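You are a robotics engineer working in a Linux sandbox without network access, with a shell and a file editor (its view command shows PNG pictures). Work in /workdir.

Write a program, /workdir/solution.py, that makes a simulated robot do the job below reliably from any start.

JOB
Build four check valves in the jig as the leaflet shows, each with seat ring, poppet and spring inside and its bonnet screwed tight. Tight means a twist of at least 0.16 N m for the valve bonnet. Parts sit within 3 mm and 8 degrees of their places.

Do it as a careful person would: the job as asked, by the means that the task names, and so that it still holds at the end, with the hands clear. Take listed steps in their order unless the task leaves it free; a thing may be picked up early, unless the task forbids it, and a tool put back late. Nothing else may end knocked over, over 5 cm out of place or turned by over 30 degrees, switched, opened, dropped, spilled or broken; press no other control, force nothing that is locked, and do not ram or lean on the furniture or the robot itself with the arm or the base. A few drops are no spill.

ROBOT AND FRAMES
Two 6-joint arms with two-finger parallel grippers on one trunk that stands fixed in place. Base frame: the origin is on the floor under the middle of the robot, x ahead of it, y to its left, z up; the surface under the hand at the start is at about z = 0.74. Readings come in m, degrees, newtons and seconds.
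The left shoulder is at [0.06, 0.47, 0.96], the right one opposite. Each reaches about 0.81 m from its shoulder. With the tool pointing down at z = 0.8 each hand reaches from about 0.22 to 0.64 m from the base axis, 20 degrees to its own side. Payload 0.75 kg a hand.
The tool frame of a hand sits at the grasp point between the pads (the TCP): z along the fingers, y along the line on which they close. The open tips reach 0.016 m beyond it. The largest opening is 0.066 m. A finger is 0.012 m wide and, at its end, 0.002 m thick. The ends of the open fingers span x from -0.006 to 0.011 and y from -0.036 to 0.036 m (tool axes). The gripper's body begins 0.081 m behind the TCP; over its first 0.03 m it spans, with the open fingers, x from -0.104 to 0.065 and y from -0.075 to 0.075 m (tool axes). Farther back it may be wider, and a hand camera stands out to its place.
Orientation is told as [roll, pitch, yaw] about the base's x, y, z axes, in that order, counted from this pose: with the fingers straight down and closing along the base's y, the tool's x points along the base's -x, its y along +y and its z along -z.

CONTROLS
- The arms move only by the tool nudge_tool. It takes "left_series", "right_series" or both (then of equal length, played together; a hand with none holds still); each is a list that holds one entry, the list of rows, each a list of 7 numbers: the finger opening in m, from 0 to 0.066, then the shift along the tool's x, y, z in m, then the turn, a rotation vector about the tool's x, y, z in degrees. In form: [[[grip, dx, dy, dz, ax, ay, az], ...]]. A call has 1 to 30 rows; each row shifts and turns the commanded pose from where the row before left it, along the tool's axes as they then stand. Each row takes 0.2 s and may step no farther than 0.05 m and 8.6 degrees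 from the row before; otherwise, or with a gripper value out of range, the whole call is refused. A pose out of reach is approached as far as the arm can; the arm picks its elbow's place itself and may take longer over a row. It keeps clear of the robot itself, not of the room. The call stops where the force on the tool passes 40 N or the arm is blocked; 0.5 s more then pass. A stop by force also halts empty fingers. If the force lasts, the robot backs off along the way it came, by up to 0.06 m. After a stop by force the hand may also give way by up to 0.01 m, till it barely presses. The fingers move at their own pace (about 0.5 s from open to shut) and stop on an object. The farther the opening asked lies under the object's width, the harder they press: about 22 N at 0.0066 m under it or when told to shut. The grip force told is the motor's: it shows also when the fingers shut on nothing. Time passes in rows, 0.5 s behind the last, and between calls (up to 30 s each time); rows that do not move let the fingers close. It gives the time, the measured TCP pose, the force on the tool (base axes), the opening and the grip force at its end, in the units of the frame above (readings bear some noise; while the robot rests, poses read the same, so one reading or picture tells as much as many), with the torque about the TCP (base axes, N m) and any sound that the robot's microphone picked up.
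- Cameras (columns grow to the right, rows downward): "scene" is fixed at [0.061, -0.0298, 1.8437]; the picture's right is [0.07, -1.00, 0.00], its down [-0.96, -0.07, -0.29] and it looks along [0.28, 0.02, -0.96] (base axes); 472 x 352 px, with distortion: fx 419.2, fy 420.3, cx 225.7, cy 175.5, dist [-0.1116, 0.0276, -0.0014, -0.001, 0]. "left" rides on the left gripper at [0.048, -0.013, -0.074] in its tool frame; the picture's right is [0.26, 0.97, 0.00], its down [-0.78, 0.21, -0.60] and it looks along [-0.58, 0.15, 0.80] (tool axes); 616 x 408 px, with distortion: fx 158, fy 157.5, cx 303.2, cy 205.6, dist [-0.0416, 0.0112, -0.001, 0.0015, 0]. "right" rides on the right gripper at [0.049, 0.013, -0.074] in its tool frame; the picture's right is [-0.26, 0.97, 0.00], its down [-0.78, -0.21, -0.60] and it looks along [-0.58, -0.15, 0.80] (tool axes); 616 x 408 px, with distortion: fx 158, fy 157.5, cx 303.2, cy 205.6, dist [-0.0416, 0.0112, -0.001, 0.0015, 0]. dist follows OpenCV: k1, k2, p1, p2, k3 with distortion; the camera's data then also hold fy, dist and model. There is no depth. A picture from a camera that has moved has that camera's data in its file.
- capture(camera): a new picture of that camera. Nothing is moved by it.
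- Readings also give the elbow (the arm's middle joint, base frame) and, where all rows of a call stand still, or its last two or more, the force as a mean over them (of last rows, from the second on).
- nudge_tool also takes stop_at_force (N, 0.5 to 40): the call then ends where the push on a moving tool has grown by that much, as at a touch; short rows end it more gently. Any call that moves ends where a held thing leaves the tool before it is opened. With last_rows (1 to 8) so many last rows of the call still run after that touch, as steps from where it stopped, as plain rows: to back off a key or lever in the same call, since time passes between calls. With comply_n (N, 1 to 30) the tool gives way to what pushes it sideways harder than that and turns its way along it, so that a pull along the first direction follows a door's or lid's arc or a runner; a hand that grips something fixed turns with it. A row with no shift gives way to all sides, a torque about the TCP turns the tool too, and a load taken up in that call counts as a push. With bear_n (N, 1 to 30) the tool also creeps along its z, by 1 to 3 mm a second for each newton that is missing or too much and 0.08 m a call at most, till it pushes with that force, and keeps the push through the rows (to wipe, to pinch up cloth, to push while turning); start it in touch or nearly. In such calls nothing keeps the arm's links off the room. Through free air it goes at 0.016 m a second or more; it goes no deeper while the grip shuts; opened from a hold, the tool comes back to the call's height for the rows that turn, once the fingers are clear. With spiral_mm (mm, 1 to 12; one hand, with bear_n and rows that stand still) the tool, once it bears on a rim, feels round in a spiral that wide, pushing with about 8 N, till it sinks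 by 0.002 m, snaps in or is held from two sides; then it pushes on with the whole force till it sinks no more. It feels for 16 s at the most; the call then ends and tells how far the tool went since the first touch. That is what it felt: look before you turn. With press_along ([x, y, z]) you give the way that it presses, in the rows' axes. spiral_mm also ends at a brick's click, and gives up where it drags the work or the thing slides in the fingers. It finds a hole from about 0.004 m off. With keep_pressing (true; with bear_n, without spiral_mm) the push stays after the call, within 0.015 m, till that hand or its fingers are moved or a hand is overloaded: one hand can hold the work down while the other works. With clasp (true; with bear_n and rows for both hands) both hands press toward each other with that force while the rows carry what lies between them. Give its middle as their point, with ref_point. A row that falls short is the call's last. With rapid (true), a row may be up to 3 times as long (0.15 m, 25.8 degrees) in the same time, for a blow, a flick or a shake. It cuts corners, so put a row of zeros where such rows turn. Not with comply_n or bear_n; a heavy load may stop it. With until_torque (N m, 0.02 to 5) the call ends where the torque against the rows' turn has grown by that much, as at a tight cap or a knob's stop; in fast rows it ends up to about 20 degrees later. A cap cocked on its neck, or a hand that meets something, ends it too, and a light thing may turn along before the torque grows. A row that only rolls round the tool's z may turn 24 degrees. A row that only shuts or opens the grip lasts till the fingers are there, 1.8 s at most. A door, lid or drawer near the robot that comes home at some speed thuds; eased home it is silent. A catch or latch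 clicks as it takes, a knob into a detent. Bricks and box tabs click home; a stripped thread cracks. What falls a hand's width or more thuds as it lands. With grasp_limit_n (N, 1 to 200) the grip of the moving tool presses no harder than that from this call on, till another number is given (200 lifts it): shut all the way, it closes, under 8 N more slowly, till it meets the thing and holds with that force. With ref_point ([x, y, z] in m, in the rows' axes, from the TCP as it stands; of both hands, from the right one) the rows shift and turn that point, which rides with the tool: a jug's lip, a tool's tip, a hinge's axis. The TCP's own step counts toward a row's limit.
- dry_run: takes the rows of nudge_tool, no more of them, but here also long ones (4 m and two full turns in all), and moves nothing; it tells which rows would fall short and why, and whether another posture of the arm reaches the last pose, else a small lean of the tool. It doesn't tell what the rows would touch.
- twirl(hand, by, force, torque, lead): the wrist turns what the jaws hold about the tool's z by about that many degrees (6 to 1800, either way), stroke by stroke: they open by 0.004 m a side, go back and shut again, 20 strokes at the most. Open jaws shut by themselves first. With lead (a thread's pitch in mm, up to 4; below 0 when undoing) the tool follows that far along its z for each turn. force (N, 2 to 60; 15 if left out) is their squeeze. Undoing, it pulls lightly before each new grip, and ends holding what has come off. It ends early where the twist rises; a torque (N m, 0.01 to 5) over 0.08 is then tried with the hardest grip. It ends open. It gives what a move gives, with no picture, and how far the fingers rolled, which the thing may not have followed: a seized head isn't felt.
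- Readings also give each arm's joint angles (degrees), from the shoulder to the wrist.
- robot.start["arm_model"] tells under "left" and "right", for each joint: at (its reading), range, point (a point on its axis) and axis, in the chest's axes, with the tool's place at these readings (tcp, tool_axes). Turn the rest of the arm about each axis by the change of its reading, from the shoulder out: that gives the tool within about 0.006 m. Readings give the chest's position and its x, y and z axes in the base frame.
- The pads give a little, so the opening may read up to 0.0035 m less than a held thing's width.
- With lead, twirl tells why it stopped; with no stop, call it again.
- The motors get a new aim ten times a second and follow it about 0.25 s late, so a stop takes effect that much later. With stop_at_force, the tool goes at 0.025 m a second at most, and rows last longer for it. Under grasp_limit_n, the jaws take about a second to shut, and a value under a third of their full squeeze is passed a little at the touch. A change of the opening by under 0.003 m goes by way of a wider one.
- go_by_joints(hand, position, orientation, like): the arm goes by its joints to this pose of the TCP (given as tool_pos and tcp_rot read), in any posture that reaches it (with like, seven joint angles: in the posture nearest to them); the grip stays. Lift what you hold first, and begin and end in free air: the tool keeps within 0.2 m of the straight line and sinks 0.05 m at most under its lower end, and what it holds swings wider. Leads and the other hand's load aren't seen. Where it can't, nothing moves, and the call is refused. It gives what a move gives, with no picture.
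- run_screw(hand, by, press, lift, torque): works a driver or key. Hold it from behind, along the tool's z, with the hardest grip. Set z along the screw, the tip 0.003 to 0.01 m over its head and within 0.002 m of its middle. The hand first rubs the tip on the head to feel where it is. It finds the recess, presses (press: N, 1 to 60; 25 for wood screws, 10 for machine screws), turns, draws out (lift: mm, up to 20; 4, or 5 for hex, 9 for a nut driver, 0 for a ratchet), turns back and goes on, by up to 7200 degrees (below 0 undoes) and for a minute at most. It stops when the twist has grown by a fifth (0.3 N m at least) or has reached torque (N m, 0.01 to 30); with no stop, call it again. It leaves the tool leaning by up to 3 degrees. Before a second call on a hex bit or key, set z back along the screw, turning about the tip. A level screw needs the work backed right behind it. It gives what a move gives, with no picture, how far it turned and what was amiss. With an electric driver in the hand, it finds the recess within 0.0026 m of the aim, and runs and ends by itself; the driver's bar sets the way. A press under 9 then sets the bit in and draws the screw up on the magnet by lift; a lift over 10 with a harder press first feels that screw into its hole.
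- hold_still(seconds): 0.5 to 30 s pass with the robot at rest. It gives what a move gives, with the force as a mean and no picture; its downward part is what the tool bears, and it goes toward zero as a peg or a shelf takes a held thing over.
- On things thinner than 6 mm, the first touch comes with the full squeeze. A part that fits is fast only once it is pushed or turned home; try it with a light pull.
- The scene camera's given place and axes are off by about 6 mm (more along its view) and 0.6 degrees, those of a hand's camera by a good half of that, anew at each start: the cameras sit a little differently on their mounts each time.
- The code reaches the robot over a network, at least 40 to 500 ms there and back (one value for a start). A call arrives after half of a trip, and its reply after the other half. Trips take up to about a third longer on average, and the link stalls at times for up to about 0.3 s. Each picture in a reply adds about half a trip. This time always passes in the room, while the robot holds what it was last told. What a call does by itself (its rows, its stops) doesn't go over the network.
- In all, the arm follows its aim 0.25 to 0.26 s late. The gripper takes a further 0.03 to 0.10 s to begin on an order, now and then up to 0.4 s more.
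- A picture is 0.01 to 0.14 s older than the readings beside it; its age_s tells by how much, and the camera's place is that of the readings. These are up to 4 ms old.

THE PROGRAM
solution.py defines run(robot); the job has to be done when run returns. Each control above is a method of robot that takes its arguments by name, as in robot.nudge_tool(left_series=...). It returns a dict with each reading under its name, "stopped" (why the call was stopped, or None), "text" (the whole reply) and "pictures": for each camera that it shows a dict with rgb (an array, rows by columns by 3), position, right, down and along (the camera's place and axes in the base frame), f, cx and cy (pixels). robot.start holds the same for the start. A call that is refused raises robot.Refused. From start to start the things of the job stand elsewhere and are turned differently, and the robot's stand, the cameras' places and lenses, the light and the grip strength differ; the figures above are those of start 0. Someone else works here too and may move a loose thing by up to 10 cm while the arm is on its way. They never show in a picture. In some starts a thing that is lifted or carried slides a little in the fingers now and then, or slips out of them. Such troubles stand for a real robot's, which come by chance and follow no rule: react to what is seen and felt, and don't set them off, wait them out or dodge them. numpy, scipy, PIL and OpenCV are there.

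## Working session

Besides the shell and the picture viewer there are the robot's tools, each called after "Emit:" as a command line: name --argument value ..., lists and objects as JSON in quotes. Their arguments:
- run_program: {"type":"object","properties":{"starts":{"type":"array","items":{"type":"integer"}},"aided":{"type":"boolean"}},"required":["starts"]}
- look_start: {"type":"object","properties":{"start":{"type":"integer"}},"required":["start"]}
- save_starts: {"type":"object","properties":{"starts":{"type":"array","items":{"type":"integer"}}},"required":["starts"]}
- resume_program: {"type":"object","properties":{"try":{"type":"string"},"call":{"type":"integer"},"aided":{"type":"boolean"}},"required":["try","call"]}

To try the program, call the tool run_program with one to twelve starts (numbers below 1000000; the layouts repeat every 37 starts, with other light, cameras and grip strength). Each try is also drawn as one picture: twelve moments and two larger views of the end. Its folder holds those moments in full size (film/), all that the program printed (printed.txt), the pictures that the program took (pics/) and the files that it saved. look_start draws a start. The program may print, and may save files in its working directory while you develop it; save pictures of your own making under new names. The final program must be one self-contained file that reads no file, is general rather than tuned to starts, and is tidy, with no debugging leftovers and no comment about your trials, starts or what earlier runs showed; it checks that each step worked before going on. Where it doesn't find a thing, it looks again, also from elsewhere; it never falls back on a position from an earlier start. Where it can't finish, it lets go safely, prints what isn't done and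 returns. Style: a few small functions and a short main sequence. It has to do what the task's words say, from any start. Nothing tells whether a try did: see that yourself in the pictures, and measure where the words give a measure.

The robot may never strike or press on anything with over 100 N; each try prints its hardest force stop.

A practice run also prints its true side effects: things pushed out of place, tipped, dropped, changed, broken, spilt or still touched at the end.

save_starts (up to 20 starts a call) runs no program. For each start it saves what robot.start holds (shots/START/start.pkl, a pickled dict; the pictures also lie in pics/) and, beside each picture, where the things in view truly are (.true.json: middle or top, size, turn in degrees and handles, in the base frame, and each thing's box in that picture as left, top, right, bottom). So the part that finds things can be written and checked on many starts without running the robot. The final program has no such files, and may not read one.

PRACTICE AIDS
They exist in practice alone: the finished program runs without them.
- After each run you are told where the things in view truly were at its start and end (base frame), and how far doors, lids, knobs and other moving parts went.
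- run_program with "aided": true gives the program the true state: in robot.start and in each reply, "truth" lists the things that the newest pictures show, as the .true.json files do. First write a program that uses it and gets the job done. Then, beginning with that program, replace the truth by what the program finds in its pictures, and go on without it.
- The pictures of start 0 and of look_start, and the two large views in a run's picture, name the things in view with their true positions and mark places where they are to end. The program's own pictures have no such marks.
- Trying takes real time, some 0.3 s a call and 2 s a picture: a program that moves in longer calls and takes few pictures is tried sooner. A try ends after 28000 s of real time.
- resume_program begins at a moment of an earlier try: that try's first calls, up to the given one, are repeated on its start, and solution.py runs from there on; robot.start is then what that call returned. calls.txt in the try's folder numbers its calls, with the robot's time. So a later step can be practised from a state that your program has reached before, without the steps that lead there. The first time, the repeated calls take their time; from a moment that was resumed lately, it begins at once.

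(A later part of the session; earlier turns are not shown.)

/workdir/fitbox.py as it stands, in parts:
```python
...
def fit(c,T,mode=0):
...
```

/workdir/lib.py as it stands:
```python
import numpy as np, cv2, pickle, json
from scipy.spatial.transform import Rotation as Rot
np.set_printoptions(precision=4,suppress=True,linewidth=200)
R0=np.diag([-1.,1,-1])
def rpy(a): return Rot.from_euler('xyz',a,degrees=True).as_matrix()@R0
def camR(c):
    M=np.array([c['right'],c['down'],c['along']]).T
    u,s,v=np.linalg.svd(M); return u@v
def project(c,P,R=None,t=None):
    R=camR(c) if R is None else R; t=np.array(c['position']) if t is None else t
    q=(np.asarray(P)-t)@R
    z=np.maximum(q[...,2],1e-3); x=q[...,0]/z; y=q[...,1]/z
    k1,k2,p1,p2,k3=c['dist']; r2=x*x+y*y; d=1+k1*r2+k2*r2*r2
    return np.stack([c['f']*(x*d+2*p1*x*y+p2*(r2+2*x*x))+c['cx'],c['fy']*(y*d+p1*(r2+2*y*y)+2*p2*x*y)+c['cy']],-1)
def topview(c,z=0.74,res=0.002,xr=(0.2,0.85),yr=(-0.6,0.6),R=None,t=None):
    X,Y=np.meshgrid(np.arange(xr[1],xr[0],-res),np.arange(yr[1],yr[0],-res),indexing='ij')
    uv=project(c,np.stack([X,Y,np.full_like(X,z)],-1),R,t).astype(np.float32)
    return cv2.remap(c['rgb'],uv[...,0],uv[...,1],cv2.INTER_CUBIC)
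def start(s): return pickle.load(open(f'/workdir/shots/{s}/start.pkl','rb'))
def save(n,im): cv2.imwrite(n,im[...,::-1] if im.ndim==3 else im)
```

View /workdir/v/a.png

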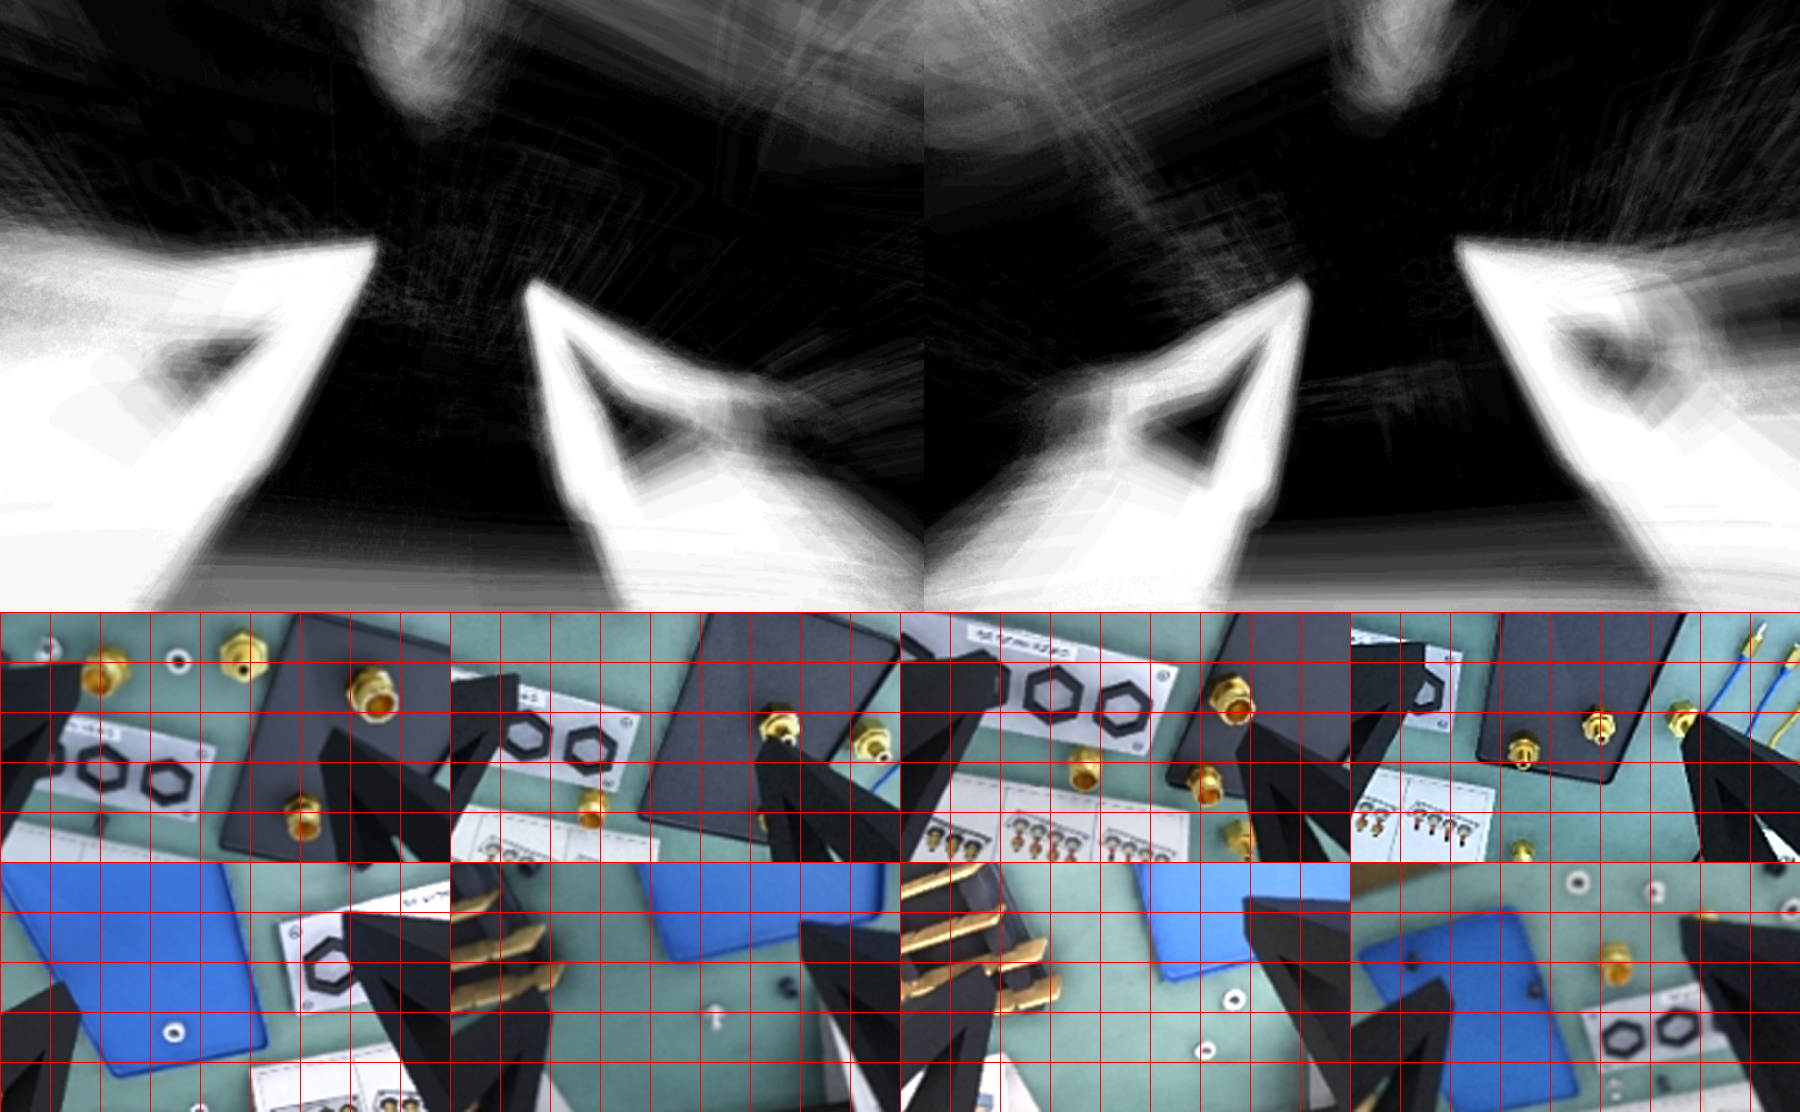

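```bash
cd /workdir; python3 - <<'E'
from lib import *
from fitbox import fit
ims=[]
for s,h,xr,yr in [(0,'scene',(0.46,0.6),(-0.16,0.16)),(15,'scene',(0.5,0.64),(-0.16,0.16)),(2,'left',(0.39,0.53),(-0.16,0.16)),(4,'left',(0.46,0.6),(-0.24,0.08))]:
    d=start(s); c=d['pictures'][h]; T=json.load(open(f'shots/{s}/pics/000_{h}.true.json'))['things']
    x=fit(c,T)[0]; R=Rot.from_rotvec(x[:3]).as_matrix()@camR(c); t=c['position']+x[3:]
    im=topview(c,0.748,0.0004,xr,yr,R,t).copy()
    for k in range(0,800,25): cv2.line(im,(k,0),(k,8 if k%125 else 16),(255,0,0),1); cv2.line(im,(0,k),(8 if k%125 else 16,k),(255,0,0),1)
    ims.append(im[:350,:800])
save('v/a.png',np.vstack([np.hstack(ims[:2]),np.hstack(ims[2:])]))
E
```

```text
(no output)
```

View /workdir/v/a.png

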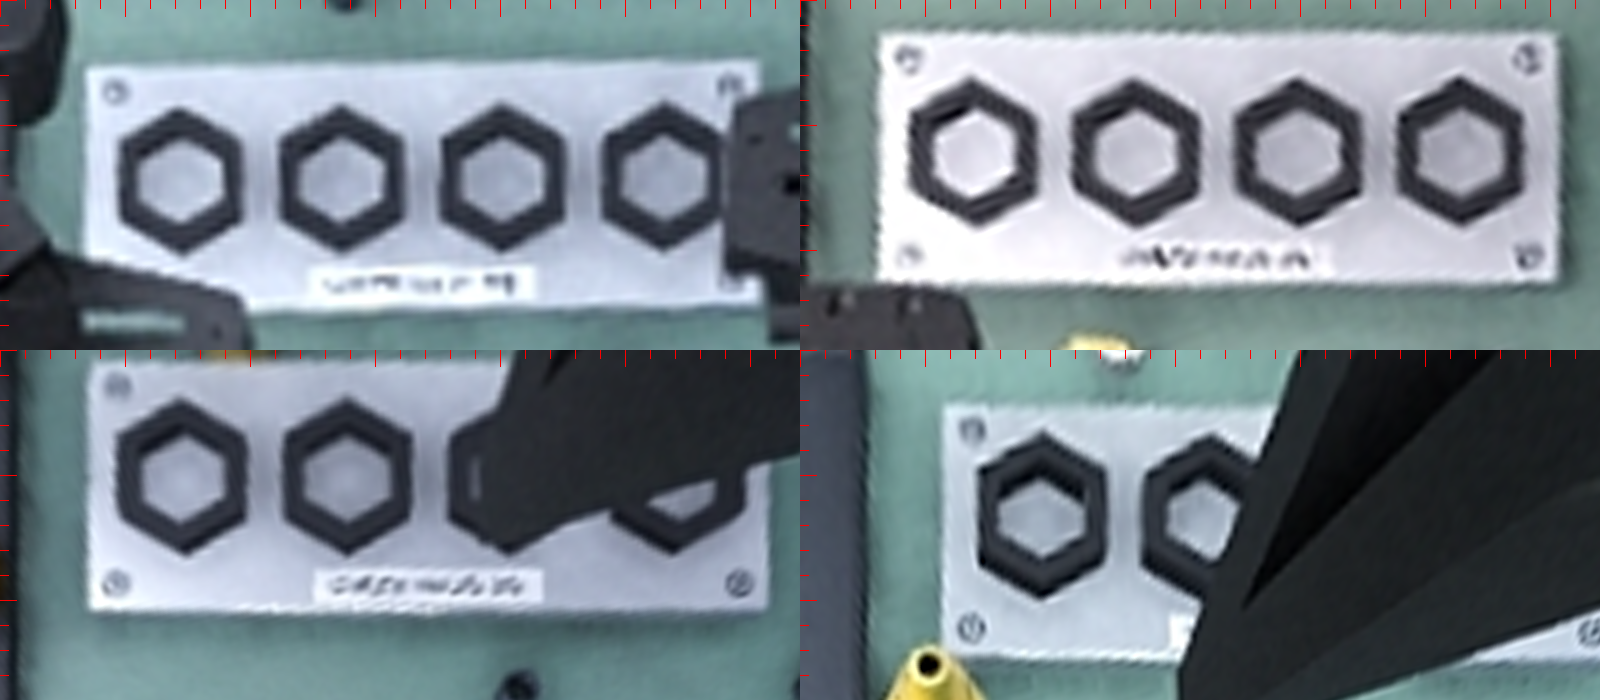

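```bash
cd /workdir; cat > vis.py <<'E'
import numpy as np, cv2, pickle, json
from scipy.spatial.transform import Rotation as Rot
np.set_printoptions(precision=4,suppress=True,linewidth=200)
MM=1e-3
def frame(p=(0,0,0),rv=(0,0,0)):
    T=np.eye(4); T[:3,:3]=cv2.Rodrigues(np.array(rv,float))[0]; T[:3,3]=p; return T
def at(T,P): return np.asarray(P)@T[:3,:3].T+T[:3,3]
def inv(T): return np.linalg.inv(T)
def vec(T): return np.r_[T[:3,3],Rot.from_matrix(T[:3,:3]).as_rotvec()]
def unit(v): return v/np.maximum(np.linalg.norm(v,axis=-1,keepdims=True),1e-12)
def toolT(r,h):
    T=frame(r[h+'_tool_pos']); T[:3,:3]=Rot.from_euler('xyz',r[h+'_tcp_rot'],degrees=True).as_matrix()@np.diag([-1.,1,-1]); return T
def save(n,im): cv2.imwrite(n,im[...,::-1] if im.ndim==3 else im)
class View:
    def __init__(s,c):
        s.c=c; s.rgb=c['rgb'].astype(np.float32)
        s.K=np.array([[c['f'],0,c['cx']],[0,c['fy'],c['cy']],[0,0,1]]); s.dist=np.array(c['dist'],float)
        s.T=frame(c['position']); s.T[:3,:3]=Rot.from_matrix(np.array([c['right'],c['down'],c['along']]).T).as_matrix()
        s.hide=np.zeros(s.rgb.shape[:2],np.uint8)
    def pixel(s,q):
        z=np.maximum(q[...,2],1e-3); x=np.clip(q[...,0]/z,-4,4); y=np.clip(q[...,1]/z,-4,4)
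        k1,k2,p1,p2=s.dist[:4]; r2=x*x+y*y; d=1+k1*r2+k2*r2*r2
        return np.stack([s.K[0,0]*(x*d+2*p1*x*y+p2*(r2+2*x*x))+s.K[0,2],s.K[1,1]*(y*d+p1*(r2+2*y*y)+2*p2*x*y)+s.K[1,2]],-1)
    def sample(s,im,uv):
        uv=uv.astype(np.float32); return cv2.remap(im,uv[...,0],uv[...,1],cv2.INTER_CUBIC,borderMode=cv2.BORDER_REPLICATE)
    def seen(s,uv,m=3):
        H,W=s.hide.shape; ok=(uv[:,0]>m)&(uv[:,0]<W-1-m)&(uv[:,1]>m)&(uv[:,1]<H-1-m)
        i=np.round(uv[ok]).astype(int); ok[ok]=s.hide[i[:,1],i[:,0]]==0; return ok
def lathe(n,prof,shift=(0,0,0),per=None):
    """edges of a turned part: n sides; prof closed loop (r,z) in mm, outer going up."""
    prof=np.array(prof,float)*MM; d=np.roll(prof,-1,0)-prof; nrm=unit(np.c_[d[:,1],-d[:,0]])
    a=np.arange(n)*2*np.pi/n; e=np.c_[np.cos(a),np.sin(a),0*a]; t=np.c_[-np.sin(a),np.cos(a),0*a]; Z=np.array([0,0,1.]); w=np.tan(np.pi/n)
    E=[]
    for j,(r,z) in enumerate(prof):
        N=lambda k: nrm[k,0]*e+nrm[k,1]*Z
        if r>0:
            convex=d[j-1,0]*d[j,1]-d[j-1,1]*d[j,0]>0
            for f in (np.linspace(-.75,.75,per or 6) if n==6 else [0]):
                E.append(np.c_[r*(e+f*w*t)+z*Z,t,N(j-1),N(j),np.full(n,1 if convex else 2)])
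        if abs(d[j,1])>1.5*MM and r>0 and (n==6 or nrm[j,0]>0):
            m=int(abs(d[j,1])/(1.5*MM))
            for f in (np.arange(m)+.5)/m:
                rr,zz=prof[j]+f*d[j]
                E.append(np.c_[rr*(e+w*t)+zz*Z,unit(d[j,0]*(e+w*t)+d[j,1]*Z),N(j),np.roll(N(j),-1,0),np.full(n,0 if n>6 else 1 if nrm[j,0]>0 else 2)])
    E=np.vstack(E); E[:,:3]+=shift
    grid=np.zeros((260,160),np.uint8); cv2.fillPoly(grid,[np.round(prof/MM*4*16).astype(np.int32)],1,shift=4); grid=cv2.erode(grid,np.ones((3,3)),borderValue=0); grid[:,0]=grid[:,1]
    def inside(P):
        P=P-shift; x,y=np.abs(P[...,0]),np.abs(P[...,1])
        r=np.maximum(x,.5*x+.866*y) if n==6 else np.hypot(x,y)
        return grid[np.clip(P[...,2]*4000+.5,0,259).astype(int),np.clip(r*4000+.5,0,159).astype(int)]>0
    return E,inside
class Shape:
    def __init__(s,*pieces):
        s.E=np.vstack([p[0] for p in pieces]); s.ins=[p[1] for p in pieces if p[1]]
    def blocks(s,P,eye,steps=np.arange(1,50,1.2)*MM):
        Q=P[:,None]+unit(eye-P)[:,None]*steps[:,None]; b=np.zeros(len(P),bool)
        for f in s.ins: b|=f(Q).any(1)
        return b
    def contour(s,eye):
        E=s.E; v=eye-E[:,:3]; a=(E[:,6:9]*v).sum(1)>0; b=(E[:,9:12]*v).sum(1)>0
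        keep=((a^b)&(E[:,12]<2))|(a&b&(E[:,12]>0))
        i=np.flatnonzero(keep); i=i[~s.blocks(E[i,:3],eye)]
        return i,(a^b)[i]
def box(lx,ly,z):
    E=[]
    for ax,(l,o) in enumerate([(lx,ly),(ly,lx)]):
        for sg in(-1,1):
            for u in np.linspace(-.95,.95,int(l/3))*l*MM:
                p=np.zeros(3);t=np.zeros(3);n=np.zeros(3); p[ax]=u;p[1-ax]=sg*o*MM;p[2]=z*MM;t[ax]=1;n[1-ax]=sg
                E.append(np.r_[p,t,n,0,0,1,1])
    return np.array(E),None
def normals(view,T,E):
    uv=view.pixel(at(T,E[:,:3])); t=unit(view.pixel(at(T,E[:,:3]+1e-4*E[:,3:6]))-uv); n=np.c_[t[:,1],-t[:,0]]
    o=view.pixel(at(T,E[:,:3]+1e-4*(E[:,6:9]+E[:,9:12])))-uv
    return uv,n*np.sign((o*n).sum(1)+1e-12)[:,None]
def profile(view,im,uv,n,R):
    o=np.arange(-R-.5,R+.6,.5); p=view.sample(im,uv[:,None]+n[:,None]*o[:,None]); return o[1:-1],p[:,2:]-p[:,:-2]
def peak(o,g,sig):
    k=np.argmax((g*np.exp(-.5*(o/sig)**2)*((g>=np.roll(g,1,1))&(g>=np.roll(g,-1,1))))[:,1:-1],1)+1; i=np.arange(len(g))
    a,b,c=g[i,k-1],g[i,k],g[i,k+1]
    return o[k]+np.clip(.25*(a-c)/np.minimum(a-2*b+c,-1e-6),-.5,.5),np.where((b>=a)&(b>=c),b,0)
def draw(view,items,sc=3,crop=None):
    im=cv2.resize(view.c['rgb'],None,fx=sc,fy=sc,interpolation=cv2.INTER_CUBIC)
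    for uv,col in items:
        for p in uv:
            if np.abs(p).max()<2000: cv2.circle(im,tuple(np.round(((p+.5)*sc-.5)*4).astype(int).tolist()),4,col,-1,cv2.LINE_AA,2)
    return im if crop is None else im[crop[1]*sc:crop[3]*sc,crop[0]*sc:crop[2]*sc]
def pictures(run):
    L=pickle.load(open(run+'/log.pkl','rb')); last={}; out=[]
    for n,k,r in L:
        last={**last,**r}
        if n=='capture': 
            v=View(r['pictures'][k['camera']]); v.hand=k['camera']; v.r=last; out.append(v)
    return out
E
cat > t1.py <<'E'
from vis import *
from scipy.optimize import least_squares
def jig(d):
    ro,ri,h,t=d[:4]
    # jig frame: x along the row of nests, z=0 on the plate's top
    return Shape(*[lathe(6,[(ro,0),(ro,h),(ri,h),(ri,0)],(x*.065,0,0)) for x in(-1.5,-.5,.5,1.5)],box(d[4],d[5],0))
def fingers(v):
    L=[(0,150),(100,150),(180,160),(256,156),(256,182),(200,300),(150,408),(0,408)]; R=[(346,196),(352,181),(430,238),(540,250),(616,330),(616,408),(380,408),(364,330)]
    for p in (L,R):
        p=np.array(p); 
        if v.hand=='right': p[:,0]=611-p[:,0]
        cv2.fillPoly(v.hide,[p],1)
    v.hide[340:]=1; v.hide=cv2.dilate(v.hide,np.ones((7,7)))
def match(v,S,T,R):
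    i,sil=S.contour(inv(T)[:3,3]); E=S.E[i]; plate=i>=len(S.E)-nplate(S)
    ground=(E[:,2]<1e-4)&~plate
    keep=sil&~ground|ground|plate; 
    # silhouettes against the plate only
    eye=inv(T)[:3,3]; back=S.blocks(E[:,:3],2*E[:,:3]-eye,np.arange(1,25,1.2)*MM)
    keep&=~back|ground|plate
    i=i[keep];E=E[keep];plate=plate[keep];ground=ground[keep]
    E=E.copy(); E[ground,6:9]=0; 
    o=S.E[i][ground]; E[ground,9:12]=np.where(np.abs(o[:,8:9])<.5,o[:,6:9],o[:,9:12])
    uv,n=normals(v,T,E); ok=v.seen(uv)&(at(T,E[:,:3])[:,2]>.02)
    i,uv,n,plate=i[ok],uv[ok],n[ok],plate[ok]
    if len(i)<10: return None
    o,g=profile(v,v.rgb[...,0],uv,n,R); g=g*np.where(plate,-1,1)[:,None]
    return i,uv,n,o,g,plate
def nplate(S): return int((np.abs(S.E[::-1,2])<1e-9).argmin()) if False else S.np
def mk(d):
    S=jig(d); S.np=len(box(d[4],d[5],0)[0]); return S
def track(v,S,T,Rs=(8,4,2,2),search=20):
    if search:
        m=match(v,S,T,search*1.5)
        if m is None: return None
        i,uv,n,o,g,plate=m; g=np.clip(cv2.GaussianBlur(g,(0,0),3,sigmaY=.01),-5,12)
        best=(-1e9,)
        c=uv.mean(0); rot=(n[:,1]*(uv-c)[:,0]-n[:,0]*(uv-c)[:,1])
        for a in np.radians([-4,-2,0,2,4]):
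          for dx in range(-search,search+1,2):
            for dy in range(-search,search+1,2):
                k=np.clip(((n@[dx,dy]+a*rot-o[0])*2).round().astype(int),0,len(o)-1); sc=g[np.arange(len(k)),k].sum()
                if sc>best[0]: best=(sc,n@[dx,dy]+a*rot)
        T=solve(v,S.E[i,:3],T,uv+n*best[1][:,None],n,np.ones(len(n)),3)[0]
    for R in Rs:
        m=match(v,S,T,R)
        if m is None: return None
        i,uv,n,o,g,plate=m; d,b=peak(o,g,R*.7); w=np.clip((b-5)/15,0,1)
        T,res=solve(v,S.E[i,:3],T,uv+n*d[:,None],n,w,R/5)
    return T,i,uv+n*d[:,None],n,w,res
def solve(v,P,T,tg,n,w,fs):
    f=lambda x: np.r_[w*((v.pixel(at(frame(x[:3],x[3:])@T,P))-tg)*n).sum(1),x*[10,10,10,2,2,2]*fs]
    r=least_squares(f,np.zeros(6),loss='cauchy',f_scale=fs,x_scale=[.1,.1,.1,1,1,1],max_nfev=12)
    return frame(r.x[:3],r.x[3:])@T,r.fun[:-6]
if __name__=='__main__':
    V=pictures('runs/005_start0'); d=[25,17,10,6,135,50]; S=mk(d)
    J=frame([0.528,-0.008,0.746],[0,0,np.radians(90.5)])
    ims=[]; out={}
    for k,v in enumerate(V):
        fingers(v); Tt=toolT(v.r,v.hand); a=np.radians(v.r[v.hand+'_joint angles'][0])*(-1 if v.hand=='left' else 1)
        e=Rot.from_euler('z',a).apply(np.radians([-2.6,-2.8,-2] if v.hand=='left' else [-1.3,-.1,-1.5])); dt=Rot.from_euler('z',a).apply([.012,-.01,.01] if v.hand=='left' else [.007,0,-.006])
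        C=frame(Tt[:3,3]+dt,e)@frame(-Tt[:3,3])@v.T
        r=track(v,S,inv(C)@J)
        if r is None: continue
        T,i,tg,n,w,res=r; good=((w>.3)&(np.abs(res)<.7)).sum()
        print(k,len(i),good,np.median(np.abs(res[w>.3])).round(2) if good else None)
        if good>100 and good>.6*len(i): out[k]=T
        if k in (2,4,8,29,33,38): ims.append(draw(v,[(v.pixel(at(T,S.E[i,:3])),(255,0,0))],2,(120,0,570,230)))
    save('v/a.png',np.vstack([np.hstack(ims[i:i+2]) for i in range(0,6,2)])); pickle.dump(out,open('t1.pkl','wb'))
E
time python3 t1.py | column -c 200
```

```text
bash: column: command not found
Exception ignored on flushing sys.stdout:
BrokenPipeError: [Errno 32] Broken pipe

real	0m8.536s
user	0m7.786s
sys	0m0.759s
```

View /workdir/v/a.png

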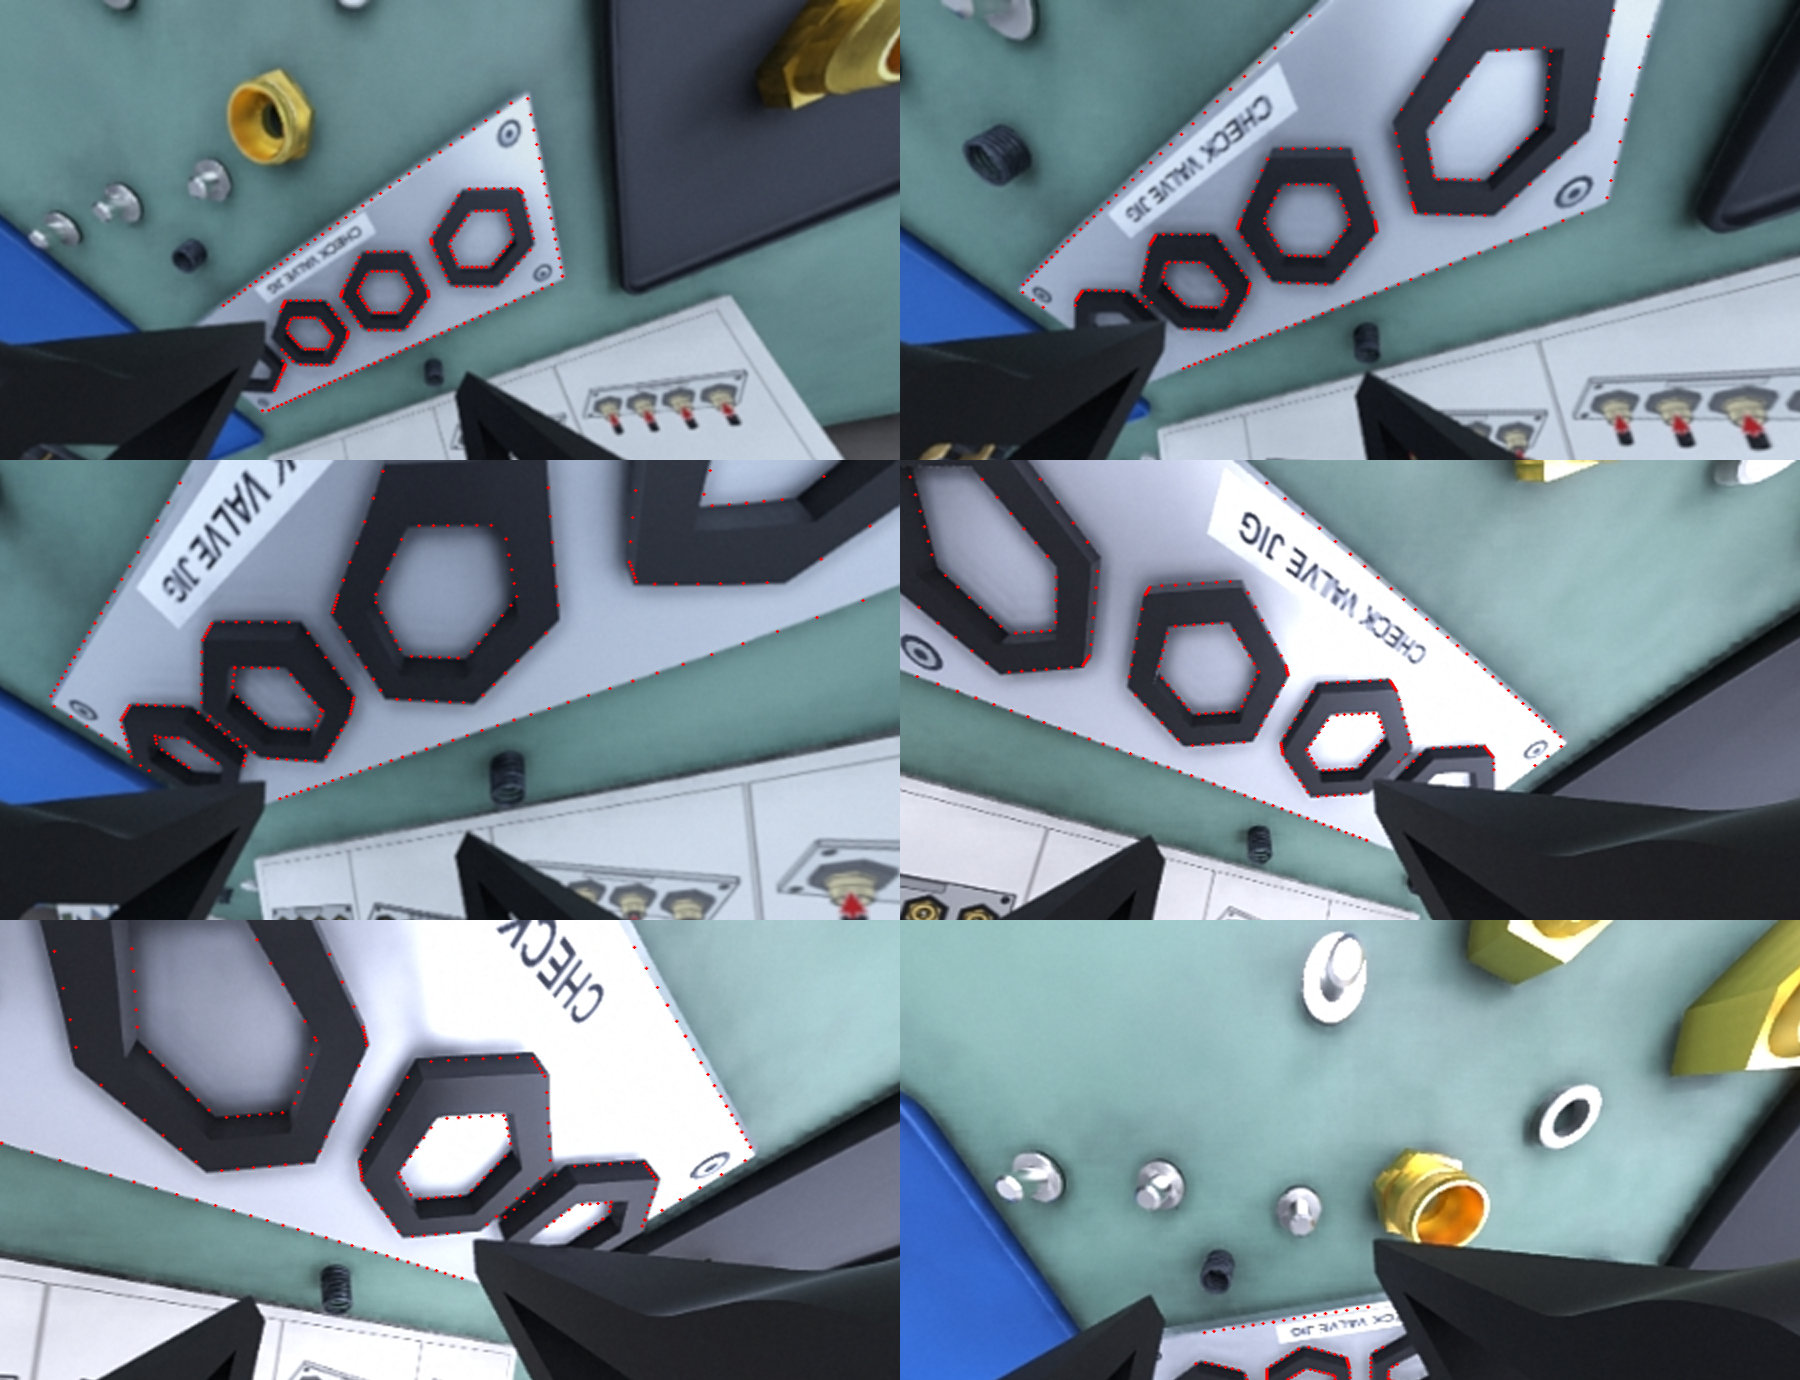

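```bash
cd /workdir; cat > t2.py <<'E'
from t1 import *
import t1
V=pictures('runs/005_start0'); Ts=pickle.load(open('t1.pkl','rb')); print(list(Ts))
def jig(d):
    ro,ri,h,rt=d[:4]
    return Shape(*[lathe(6,[(ro,0),(ro,h),(rt,h),(ri,0)],(x*.065,0,0)) for x in(-1.5,-.5,.5,1.5)],box(d[4],d[5],0))
t1.jig=jig
d=np.array([25,17,10,17.01,135.5,50,0])
for v in V: fingers(v)
for it in range(5):
    S=mk(d); D=[]
    for j in range(6):
        e=d.copy(); e[j]+=1e-3; D.append((mk(e).E[:,:3]-S.E[:,:3])/1e-3)
    A=0;b=0;tot=[]
    for k in Ts:
        v=V[k]; T,i,tg,n,w,res=track(v,S,Ts[k],(2,2),0); Ts[k]=T; P=S.E[i,:3]
        f=lambda T,P:((v.pixel(at(T,P))-tg)*n).sum(1)
        r=f(T,P); w=w/np.sqrt(1+(r/.3)**2)
        Jp=np.array([(f(frame(x[:3],x[3:])@T,P)-r)/1e-6 for x in np.eye(6)*1e-6]).T*w[:,None]
        plate=i>=len(S.E)-S.np
        Jd=np.array([(f(T,P+Dj[i]*1e-2)-r)/1e-2 for Dj in D]+[np.where(plate,1,-1)]).T*w[:,None]
        Pr=lambda X: X-Jp@np.linalg.lstsq(Jp,X,rcond=None)[0]
        Jd=Pr(Jd); A=A+Jd.T@Jd; b=b+Jd.T@Pr(r*w); tot+=list(np.abs(r[w>.1]))
    x=-np.linalg.solve(A,b); d[:6]+=x[:6]; print(d[:6],'bias px',x[6],np.median(tot))
pickle.dump(Ts,open('t2.pkl','wb'))
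J=frame([0.528,-0.008,0.746],[0,0,np.radians(90.5)])
for k,T in Ts.items():
    v=V[k]; Tt=toolT(v.r,v.hand); C=J@inv(T); Ttrue=C@inv(v.T)@Tt
    e=vec(inv(Tt)@Ttrue); w=vec(Ttrue@inv(Tt))
    print(k,v.hand[0],'tool',(e[:3]*1000).round(1),np.degrees(e[3:]).round(2),'world',((Ttrue-Tt)[:3,3]*1000).round(1),np.degrees(w[3:]).round(2),v.r[v.hand+'_joint angles'])
E
time python3 t2.py
```

```text
[0, 1, 2, 3, 4, 5, 6, 7, 8, 9, 10, 12, 13, 14, 15, 16, 17, 18, 19, 20, 21, 23, 25, 26, 27, 28, 29, 30, 31, 32, 33, 34, 35, 37, 38, 39, 40, 41, 42, 43, 44, 45, 46, 48]
[ 25.2551  16.9899  10.4497  16.9123 135.7732  49.9831] bias px 0.17996274058597905 0.16682089613032758
[ 25.3758  16.9313  10.6034  16.8464 135.8379  49.8521] bias px 0.21545476648542958 0.16822597487390403
[ 25.4374  16.8711  10.6528  16.7797 135.8393  49.6344] bias px 0.2477277021754879 0.2204167587683163
[ 25.4511  16.8421  10.6213  16.7512 135.8159  49.5004] bias px 0.24645158462998354 0.2616123421871374
[ 25.4538  16.8255  10.5815  16.7481 135.8034  49.435 ] bias px 0.24363448846450253 0.27161444867550805
0 l tool [-5.7 -3.6 -8. ] [ 2.69 -2.05  1.17] world [ 1.8 -6.7  7.9] [-3.38  0.38 -1.12] [43.6, 41.7, 0.0, 55.6, 0.0, 83.9, 0.0]
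1 l tool [-4.7 -1.9 -5.2] [ 2.66 -3.43  1.62] world [ 0.9 -4.   6. ] [-4.11 -0.42 -2.11] [50.3, 55.0, 0.0, 26.8, 0.0, 87.2, -0.1]
2 l tool [-1.9 -1.8 -3.9] [ 2.5  -3.21  1.5 ] world [-0.2 -2.2  4.1] [-3.88 -0.71 -1.8 ] [44.1, 61.7, 0.0, 21.4, 0.0, 89.9, 0.0]
3 l tool [-1.  -1.9 -2.2] [ 2.19 -3.04  1.48] world [-0.6 -1.9  2.3] [-3.51 -1.03 -1.7 ] [40.2, 63.9, 0.0, 26.1, 0.1, 84.1, 0.2]
4 l tool [-1.8 -1.7 -4.2] [ 1.99 -3.33  1.33] world [-0.8 -1.5  4.5] [-3.4  -1.36 -1.84] [43.7, 64.6, 0.0, 27.1, 0.2, 71.3, 0.0]
5 l tool [ 0.7 -4.2 -4.3] [ 3.53 -1.9   1.3 ] world [-3.3 -3.3  3.9] [-3.39 -0.86 -2.35] [46.3, 65.9, 0.0, 24.3, -8.5, 73.0, 28.6]
6 l tool [-3.   2.  -4.8] [ 0.11 -3.22  0.93] world [ 2.3 -0.5  5.5] [-2.93 -1.35 -0.92] [41.6, 65.4, 0.0, 27.1, 8.5, 71.3, -28.7]
7 l tool [-3.8 -1.1 -4.8] [ 1.41 -3.53  0.96] world [ 0.3 -1.8  5.9] [-3.09 -1.93 -1.45] [43.8, 54.9, 0.0, 53.8, 0.2, 46.8, -0.3]
8 l tool [-3.8 -1.  -4.8] [ 1.46 -3.22  0.91] world [ 0.1 -1.6  6. ] [-2.87 -1.71 -1.47] [43.8, 63.4, 0.0, 37.7, 0.2, 51.5, -0.3]
9 l tool [-2.1 -1.7 -2.8] [ 1.26 -3.12  0.98] world [-0.1 -2.2  3.2] [-2.78 -1.73 -1.25] [40.4, 64.1, 0.0, 35.1, 0.0, 67.0, 0.0]
10 l tool [ -6.1   0.5 -11.3] [ 1.71 -4.24  1.28] world [ 1.5 -0.5 12.8] [-3.55 -2.58 -1.79] [39.2, 65.3, 0.0, 20.9, 0.3, 72.1, 0.0]
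12 l tool [-5.  -4.9 -3.6] [ 2.77 -3.3   1.58] world [-0.5 -6.9  3.7] [-4.28 -0.07 -1.66] [49.3, 48.8, 0.0, 55.4, -0.4, 74.7, 0.1]
13 l tool [ 1.1 -7.9 -3.6] [ 4.56 -0.69  1.58] world [-1.8 -7.8  3.7] [-4.59 -0.33 -1.62] [49.4, 48.9, 0.0, 56.0, -0.1, 74.7, 44.8]
14 l tool [-7.6  1.  -4. ] [-0.42 -3.76  1.43] world [ 0.5 -7.6  4.1] [-3.77 -0.15 -1.45] [49.5, 49.0, 0.0, 56.0, -0.2, 74.7, -44.6]
15 l tool [ 8.1 -5.2 -3. ] [4.2  2.17 1.73] world [-2.8 -9.2  3. ] [-4.6  -1.05 -1.76] [49.5, 49.0, 0.0, 56.0, -0.1, 74.6, 89.6]
16 l tool [-7.4 -3.  -4.7] [ 1.91 -2.99  0.48] world [ 1.3 -6.1  6.8] [-3.35 -0.67 -1.08] [49.8, 37.9, 0.0, 83.1, -0.3, 40.3, 0.3]
17 l tool [-4.9 -4.6 -3. ] [ 2.68 -3.47  1.64] world [-0.3 -6.7  3. ] [-4.36 -0.19 -1.67] [49.7, 48.7, 0.0, 56.4, -0.1, 74.4, -0.2]
18 l tool [-5.  -8.3 -1.3] [ 2.  -4.2  1.8] world [-4.3 -8.6  1.3] [-4.59 -0.58 -1.85] [57.6, 49.8, 0.0, 55.9, -0.4, 73.8, 0.1]
19 l tool [ -1.1 -12.6  -7.5] [ 1.67 -2.51 -0.26] world [-8.5 -9.5  7.5] [-2.97 -0.47  0.3 ] [47.9, 41.0, 0.0, 76.6, -0.1, 63.7, 0.3]
20 l tool [ 3.9 -9.7 -9.9] [ 1.48 -2.21 -0.45] world [-9.  -5.1 10. ] [-2.53 -0.79  0.48] [38.7, 27.2, 0.0, 97.2, 0.3, 56.5, -0.4]
21 l tool [  2.6 -14.8 -25.7] [ 0.4  -0.1  -1.21] world [-10.1 -10.9  25.8] [-0.38  0.13  1.22] [33.2, 14.7, 0.0, 99.3, 0.2, 66.3, 0.0]
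23 l tool [ 3.2  4.7 -7.2] [ 1.27 -3.8   1.91] world [-1.2  5.6  7.2] [-2.52 -3.17 -1.81] [19.1, 36.1, 0.0, 60.1, 0.9, 85.4, -0.4]
25 r tool [-9.2 -1.4  7.3] [ 0.64 -0.11  0.86] world [ 7.6  5.3 -7.3] [-0.39 -0.52 -0.86] [43.3, 40.1, 0.0, 55.5, 0.1, 84.3, 0.1]
26 r tool [-8.5  0.4  8.7] [ 0.62 -0.38  0.9 ] world [ 6.   7.8 -7.1] [ 0.  -0.6 -1. ] [50.2, 53.4, 0.0, 31.1, -0.1, 85.6, 0.1]
27 r tool [-9.4  0.   9.5] [ 0.82 -0.18  1.01] world [ 7.5  7.1 -8.5] [-0.38 -0.62 -1.09] [43.7, 58.9, 0.0, 27.4, -0.1, 87.7, -0.2]
28 r tool [-8.8 -0.  10.6] [ 1.19 -0.14  0.93] world [ 7.4  6.2 -9.9] [-0.76 -0.82 -1.03] [39.7, 62.5, 0.0, 29.9, 0.0, 82.8, -0.4]
29 r tool [-7.5  0.8 11.5] [ 0.69 -0.6   0.5 ] world [ 7.   7.8 -8.9] [ 0.04 -0.79 -0.68] [43.5, 62.6, 0.0, 31.5, -0.1, 69.4, -0.1]
30 r tool [-6.7  3.9 10.8] [ 0.4  -1.07  0.47] world [ 8.   6.8 -8.1] [ 0.13 -1.09 -0.57] [46.2, 63.8, 0.0, 29.5, -8.9, 70.8, 29.0]
31 r tool [-6.5 -2.2 11.7] [0.42 0.06 0.68] world [ 5.6  8.3 -9.2] [-0.13 -0.16 -0.78] [41.4, 64.0, 0.0, 29.0, 8.2, 71.2, -28.9]
32 r tool [-6.   1.7 11.9] [ 0.36 -0.7   0.16] world [ 6.4  8.5 -8.2] [ 0.3  -0.69 -0.3 ] [43.5, 54.2, 0.0, 54.9, 0.4, 45.8, -0.6]
33 r tool [-6.1  1.9 12.6] [ 0.51 -0.57  0.22] world [ 6.8  9.1 -8.5] [ 0.14 -0.66 -0.43] [43.5, 62.7, 0.0, 39.6, 0.1, 50.7, -0.4]
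34 r tool [-7.4  0.5 11.9] [ 0.89 -0.6   0.43] world [ 7.3  6.8 -9.8] [-0.2  -0.95 -0.63] [39.8, 63.4, 0.0, 36.5, 0.0, 66.5, -0.2]
35 r tool [-8.2  0.8 11.6] [ 0.76 -0.49  0.5 ] world [ 8.6  8.1 -7.9] [-0.1  -0.71 -0.74] [38.8, 63.1, 0.0, 26.8, 0.3, 69.3, -0.3]
37 r tool [-6.9  0.2  9.5] [ 0.78 -0.54  0.57] world [ 4.4  5.4 -9.4] [-0.1  -0.94 -0.58] [49.4, 48.7, 0.0, 57.1, -0.2, 73.6, 0.3]
38 r tool [-6.4  3.7 10. ] [ 0.4  -1.1   0.59] world [  6.1   4.1 -10. ] [-0.32 -1.13 -0.58] [49.4, 48.7, 0.0, 57.6, -0.2, 73.9, 45.0]
39 r tool [-5.3 -2.6  9.4] [0.89 0.23 0.68] world [ 2.2  5.5 -9.4] [-0.16 -0.91 -0.68] [49.4, 48.8, 0.0, 57.5, -0.2, 73.9, -44.8]
40 r tool [-3.4  5.  10.4] [-0.36 -1.22  0.49] world [  5.8   1.5 -10.4] [-0.52 -1.16 -0.48] [49.4, 48.8, 0.0, 57.3, -0.4, 74.1, 90.1]
41 r tool [-5.   2.1 10.2] [ 0.47 -0.58  0.29] world [ 3.7  7.5 -8. ] [ 0.21 -0.65 -0.42] [49.6, 37.5, 0.0, 83.9, -0.5, 39.9, 0.3]
42 r tool [-6.9  0.2  9.7] [ 0.8  -0.48  0.65] world [ 4.4  5.3 -9.7] [-0.15 -0.92 -0.65] [49.5, 48.4, 0.0, 57.5, -0.4, 74.0, 0.1]
43 r tool [-4.8  1.4 11.4] [ 1.23 -0.94  0.36] world [  1.5   4.8 -11.4] [ 0.13 -1.54 -0.36] [57.3, 50.4, 0.0, 56.0, -0.5, 73.6, 0.0]
44 r tool [-5.4  1.   9.1] [ 1.08 -0.33  0.66] world [ 2.8  4.4 -9.3] [-0.49 -1.03 -0.63] [47.6, 40.6, 0.0, 77.3, -0.4, 63.6, 0.2]
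45 r tool [-4.7 -0.1  7.6] [ 1.1  -0.33  0.8 ] world [ 3.6  2.8 -7.7] [-0.66 -0.95 -0.78] [38.7, 26.7, 0.0, 97.6, -0.2, 56.6, 0.2]
46 r tool [-7.9  1.1  5.7] [ 1.68 -0.08  1.11] world [ 6.   5.2 -5.8] [-1.37 -0.98 -1.09] [33.1, 14.7, 0.0, 99.1, 0.1, 66.8, 0.0]
48 r tool [-6.  -1.5  2.7] [ 2.11 -1.81  0.71] world [ 6.   0.6 -2.9] [-1.41 -2.42 -0.67] [19.2, 35.9, 0.0, 60.7, 0.4, 85.0, -0.3]
real	0m6.088s
user	0m5.696s
sys	0m0.584s
```

```bash
cd /workdir; cat > t3.py <<'E'
from t1 import *
V=pictures('runs/005_start0'); Ts=pickle.load(open('t2.pkl','rb'))
# find jig pose by triangulating rough: use ring and poppet tops
J=frame([0.528,-0.008,0.746],[0,0,np.radians(90.5)])
import sys
def side(v,C,p,res=.0001):
    d=unit((p-C[:3,3])*[1,1,0]); s=np.array([d[1],-d[0],0])
    X,Z=np.meshgrid(np.arange(-.022,.022,res),np.arange(.058,-.012,-res))
    P=p+X[...,None]*s+Z[...,None]*[0,0,1]
    im=np.clip(v.sample(v.rgb,v.pixel(at(inv(C),P))),0,255).astype(np.uint8)
    for k in range(0,700,50): cv2.line(im,(0,k+30),(12,k+30),(255,0,0),1)
    for k in range(20,440,50): cv2.line(im,(k,688),(k,700),(255,0,0),1)
    cv2.line(im,(0,580),(30,580),(255,0,0),2)
    e=C[:3,3]-p; cv2.putText(im,'%d %d'%(np.hypot(*e[:2])*1000,e[2]*1000),(20,25),0,.8,(255,0,0),2)
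    return im
ims=[]
for k,p in [(39,(0.421,0.019,.74)),(16,(0.421,0.019,.74)),(19,(0.386,.234,.744)),(41,(.325,.06,.74)),(37,(.325,.06,.74)),(41,(.419,-.033,.74)),(9,(.439,-.078,.74)),(37,(.562,-.267,.744))]:
    ims.append(side(V[k],J@inv(Ts[k]),np.array(p)))
save('v/a.png',np.vstack([np.hstack(ims[:4]),np.hstack(ims[4:])]))
E
python3 t3.py
```

```text
(no output)
```

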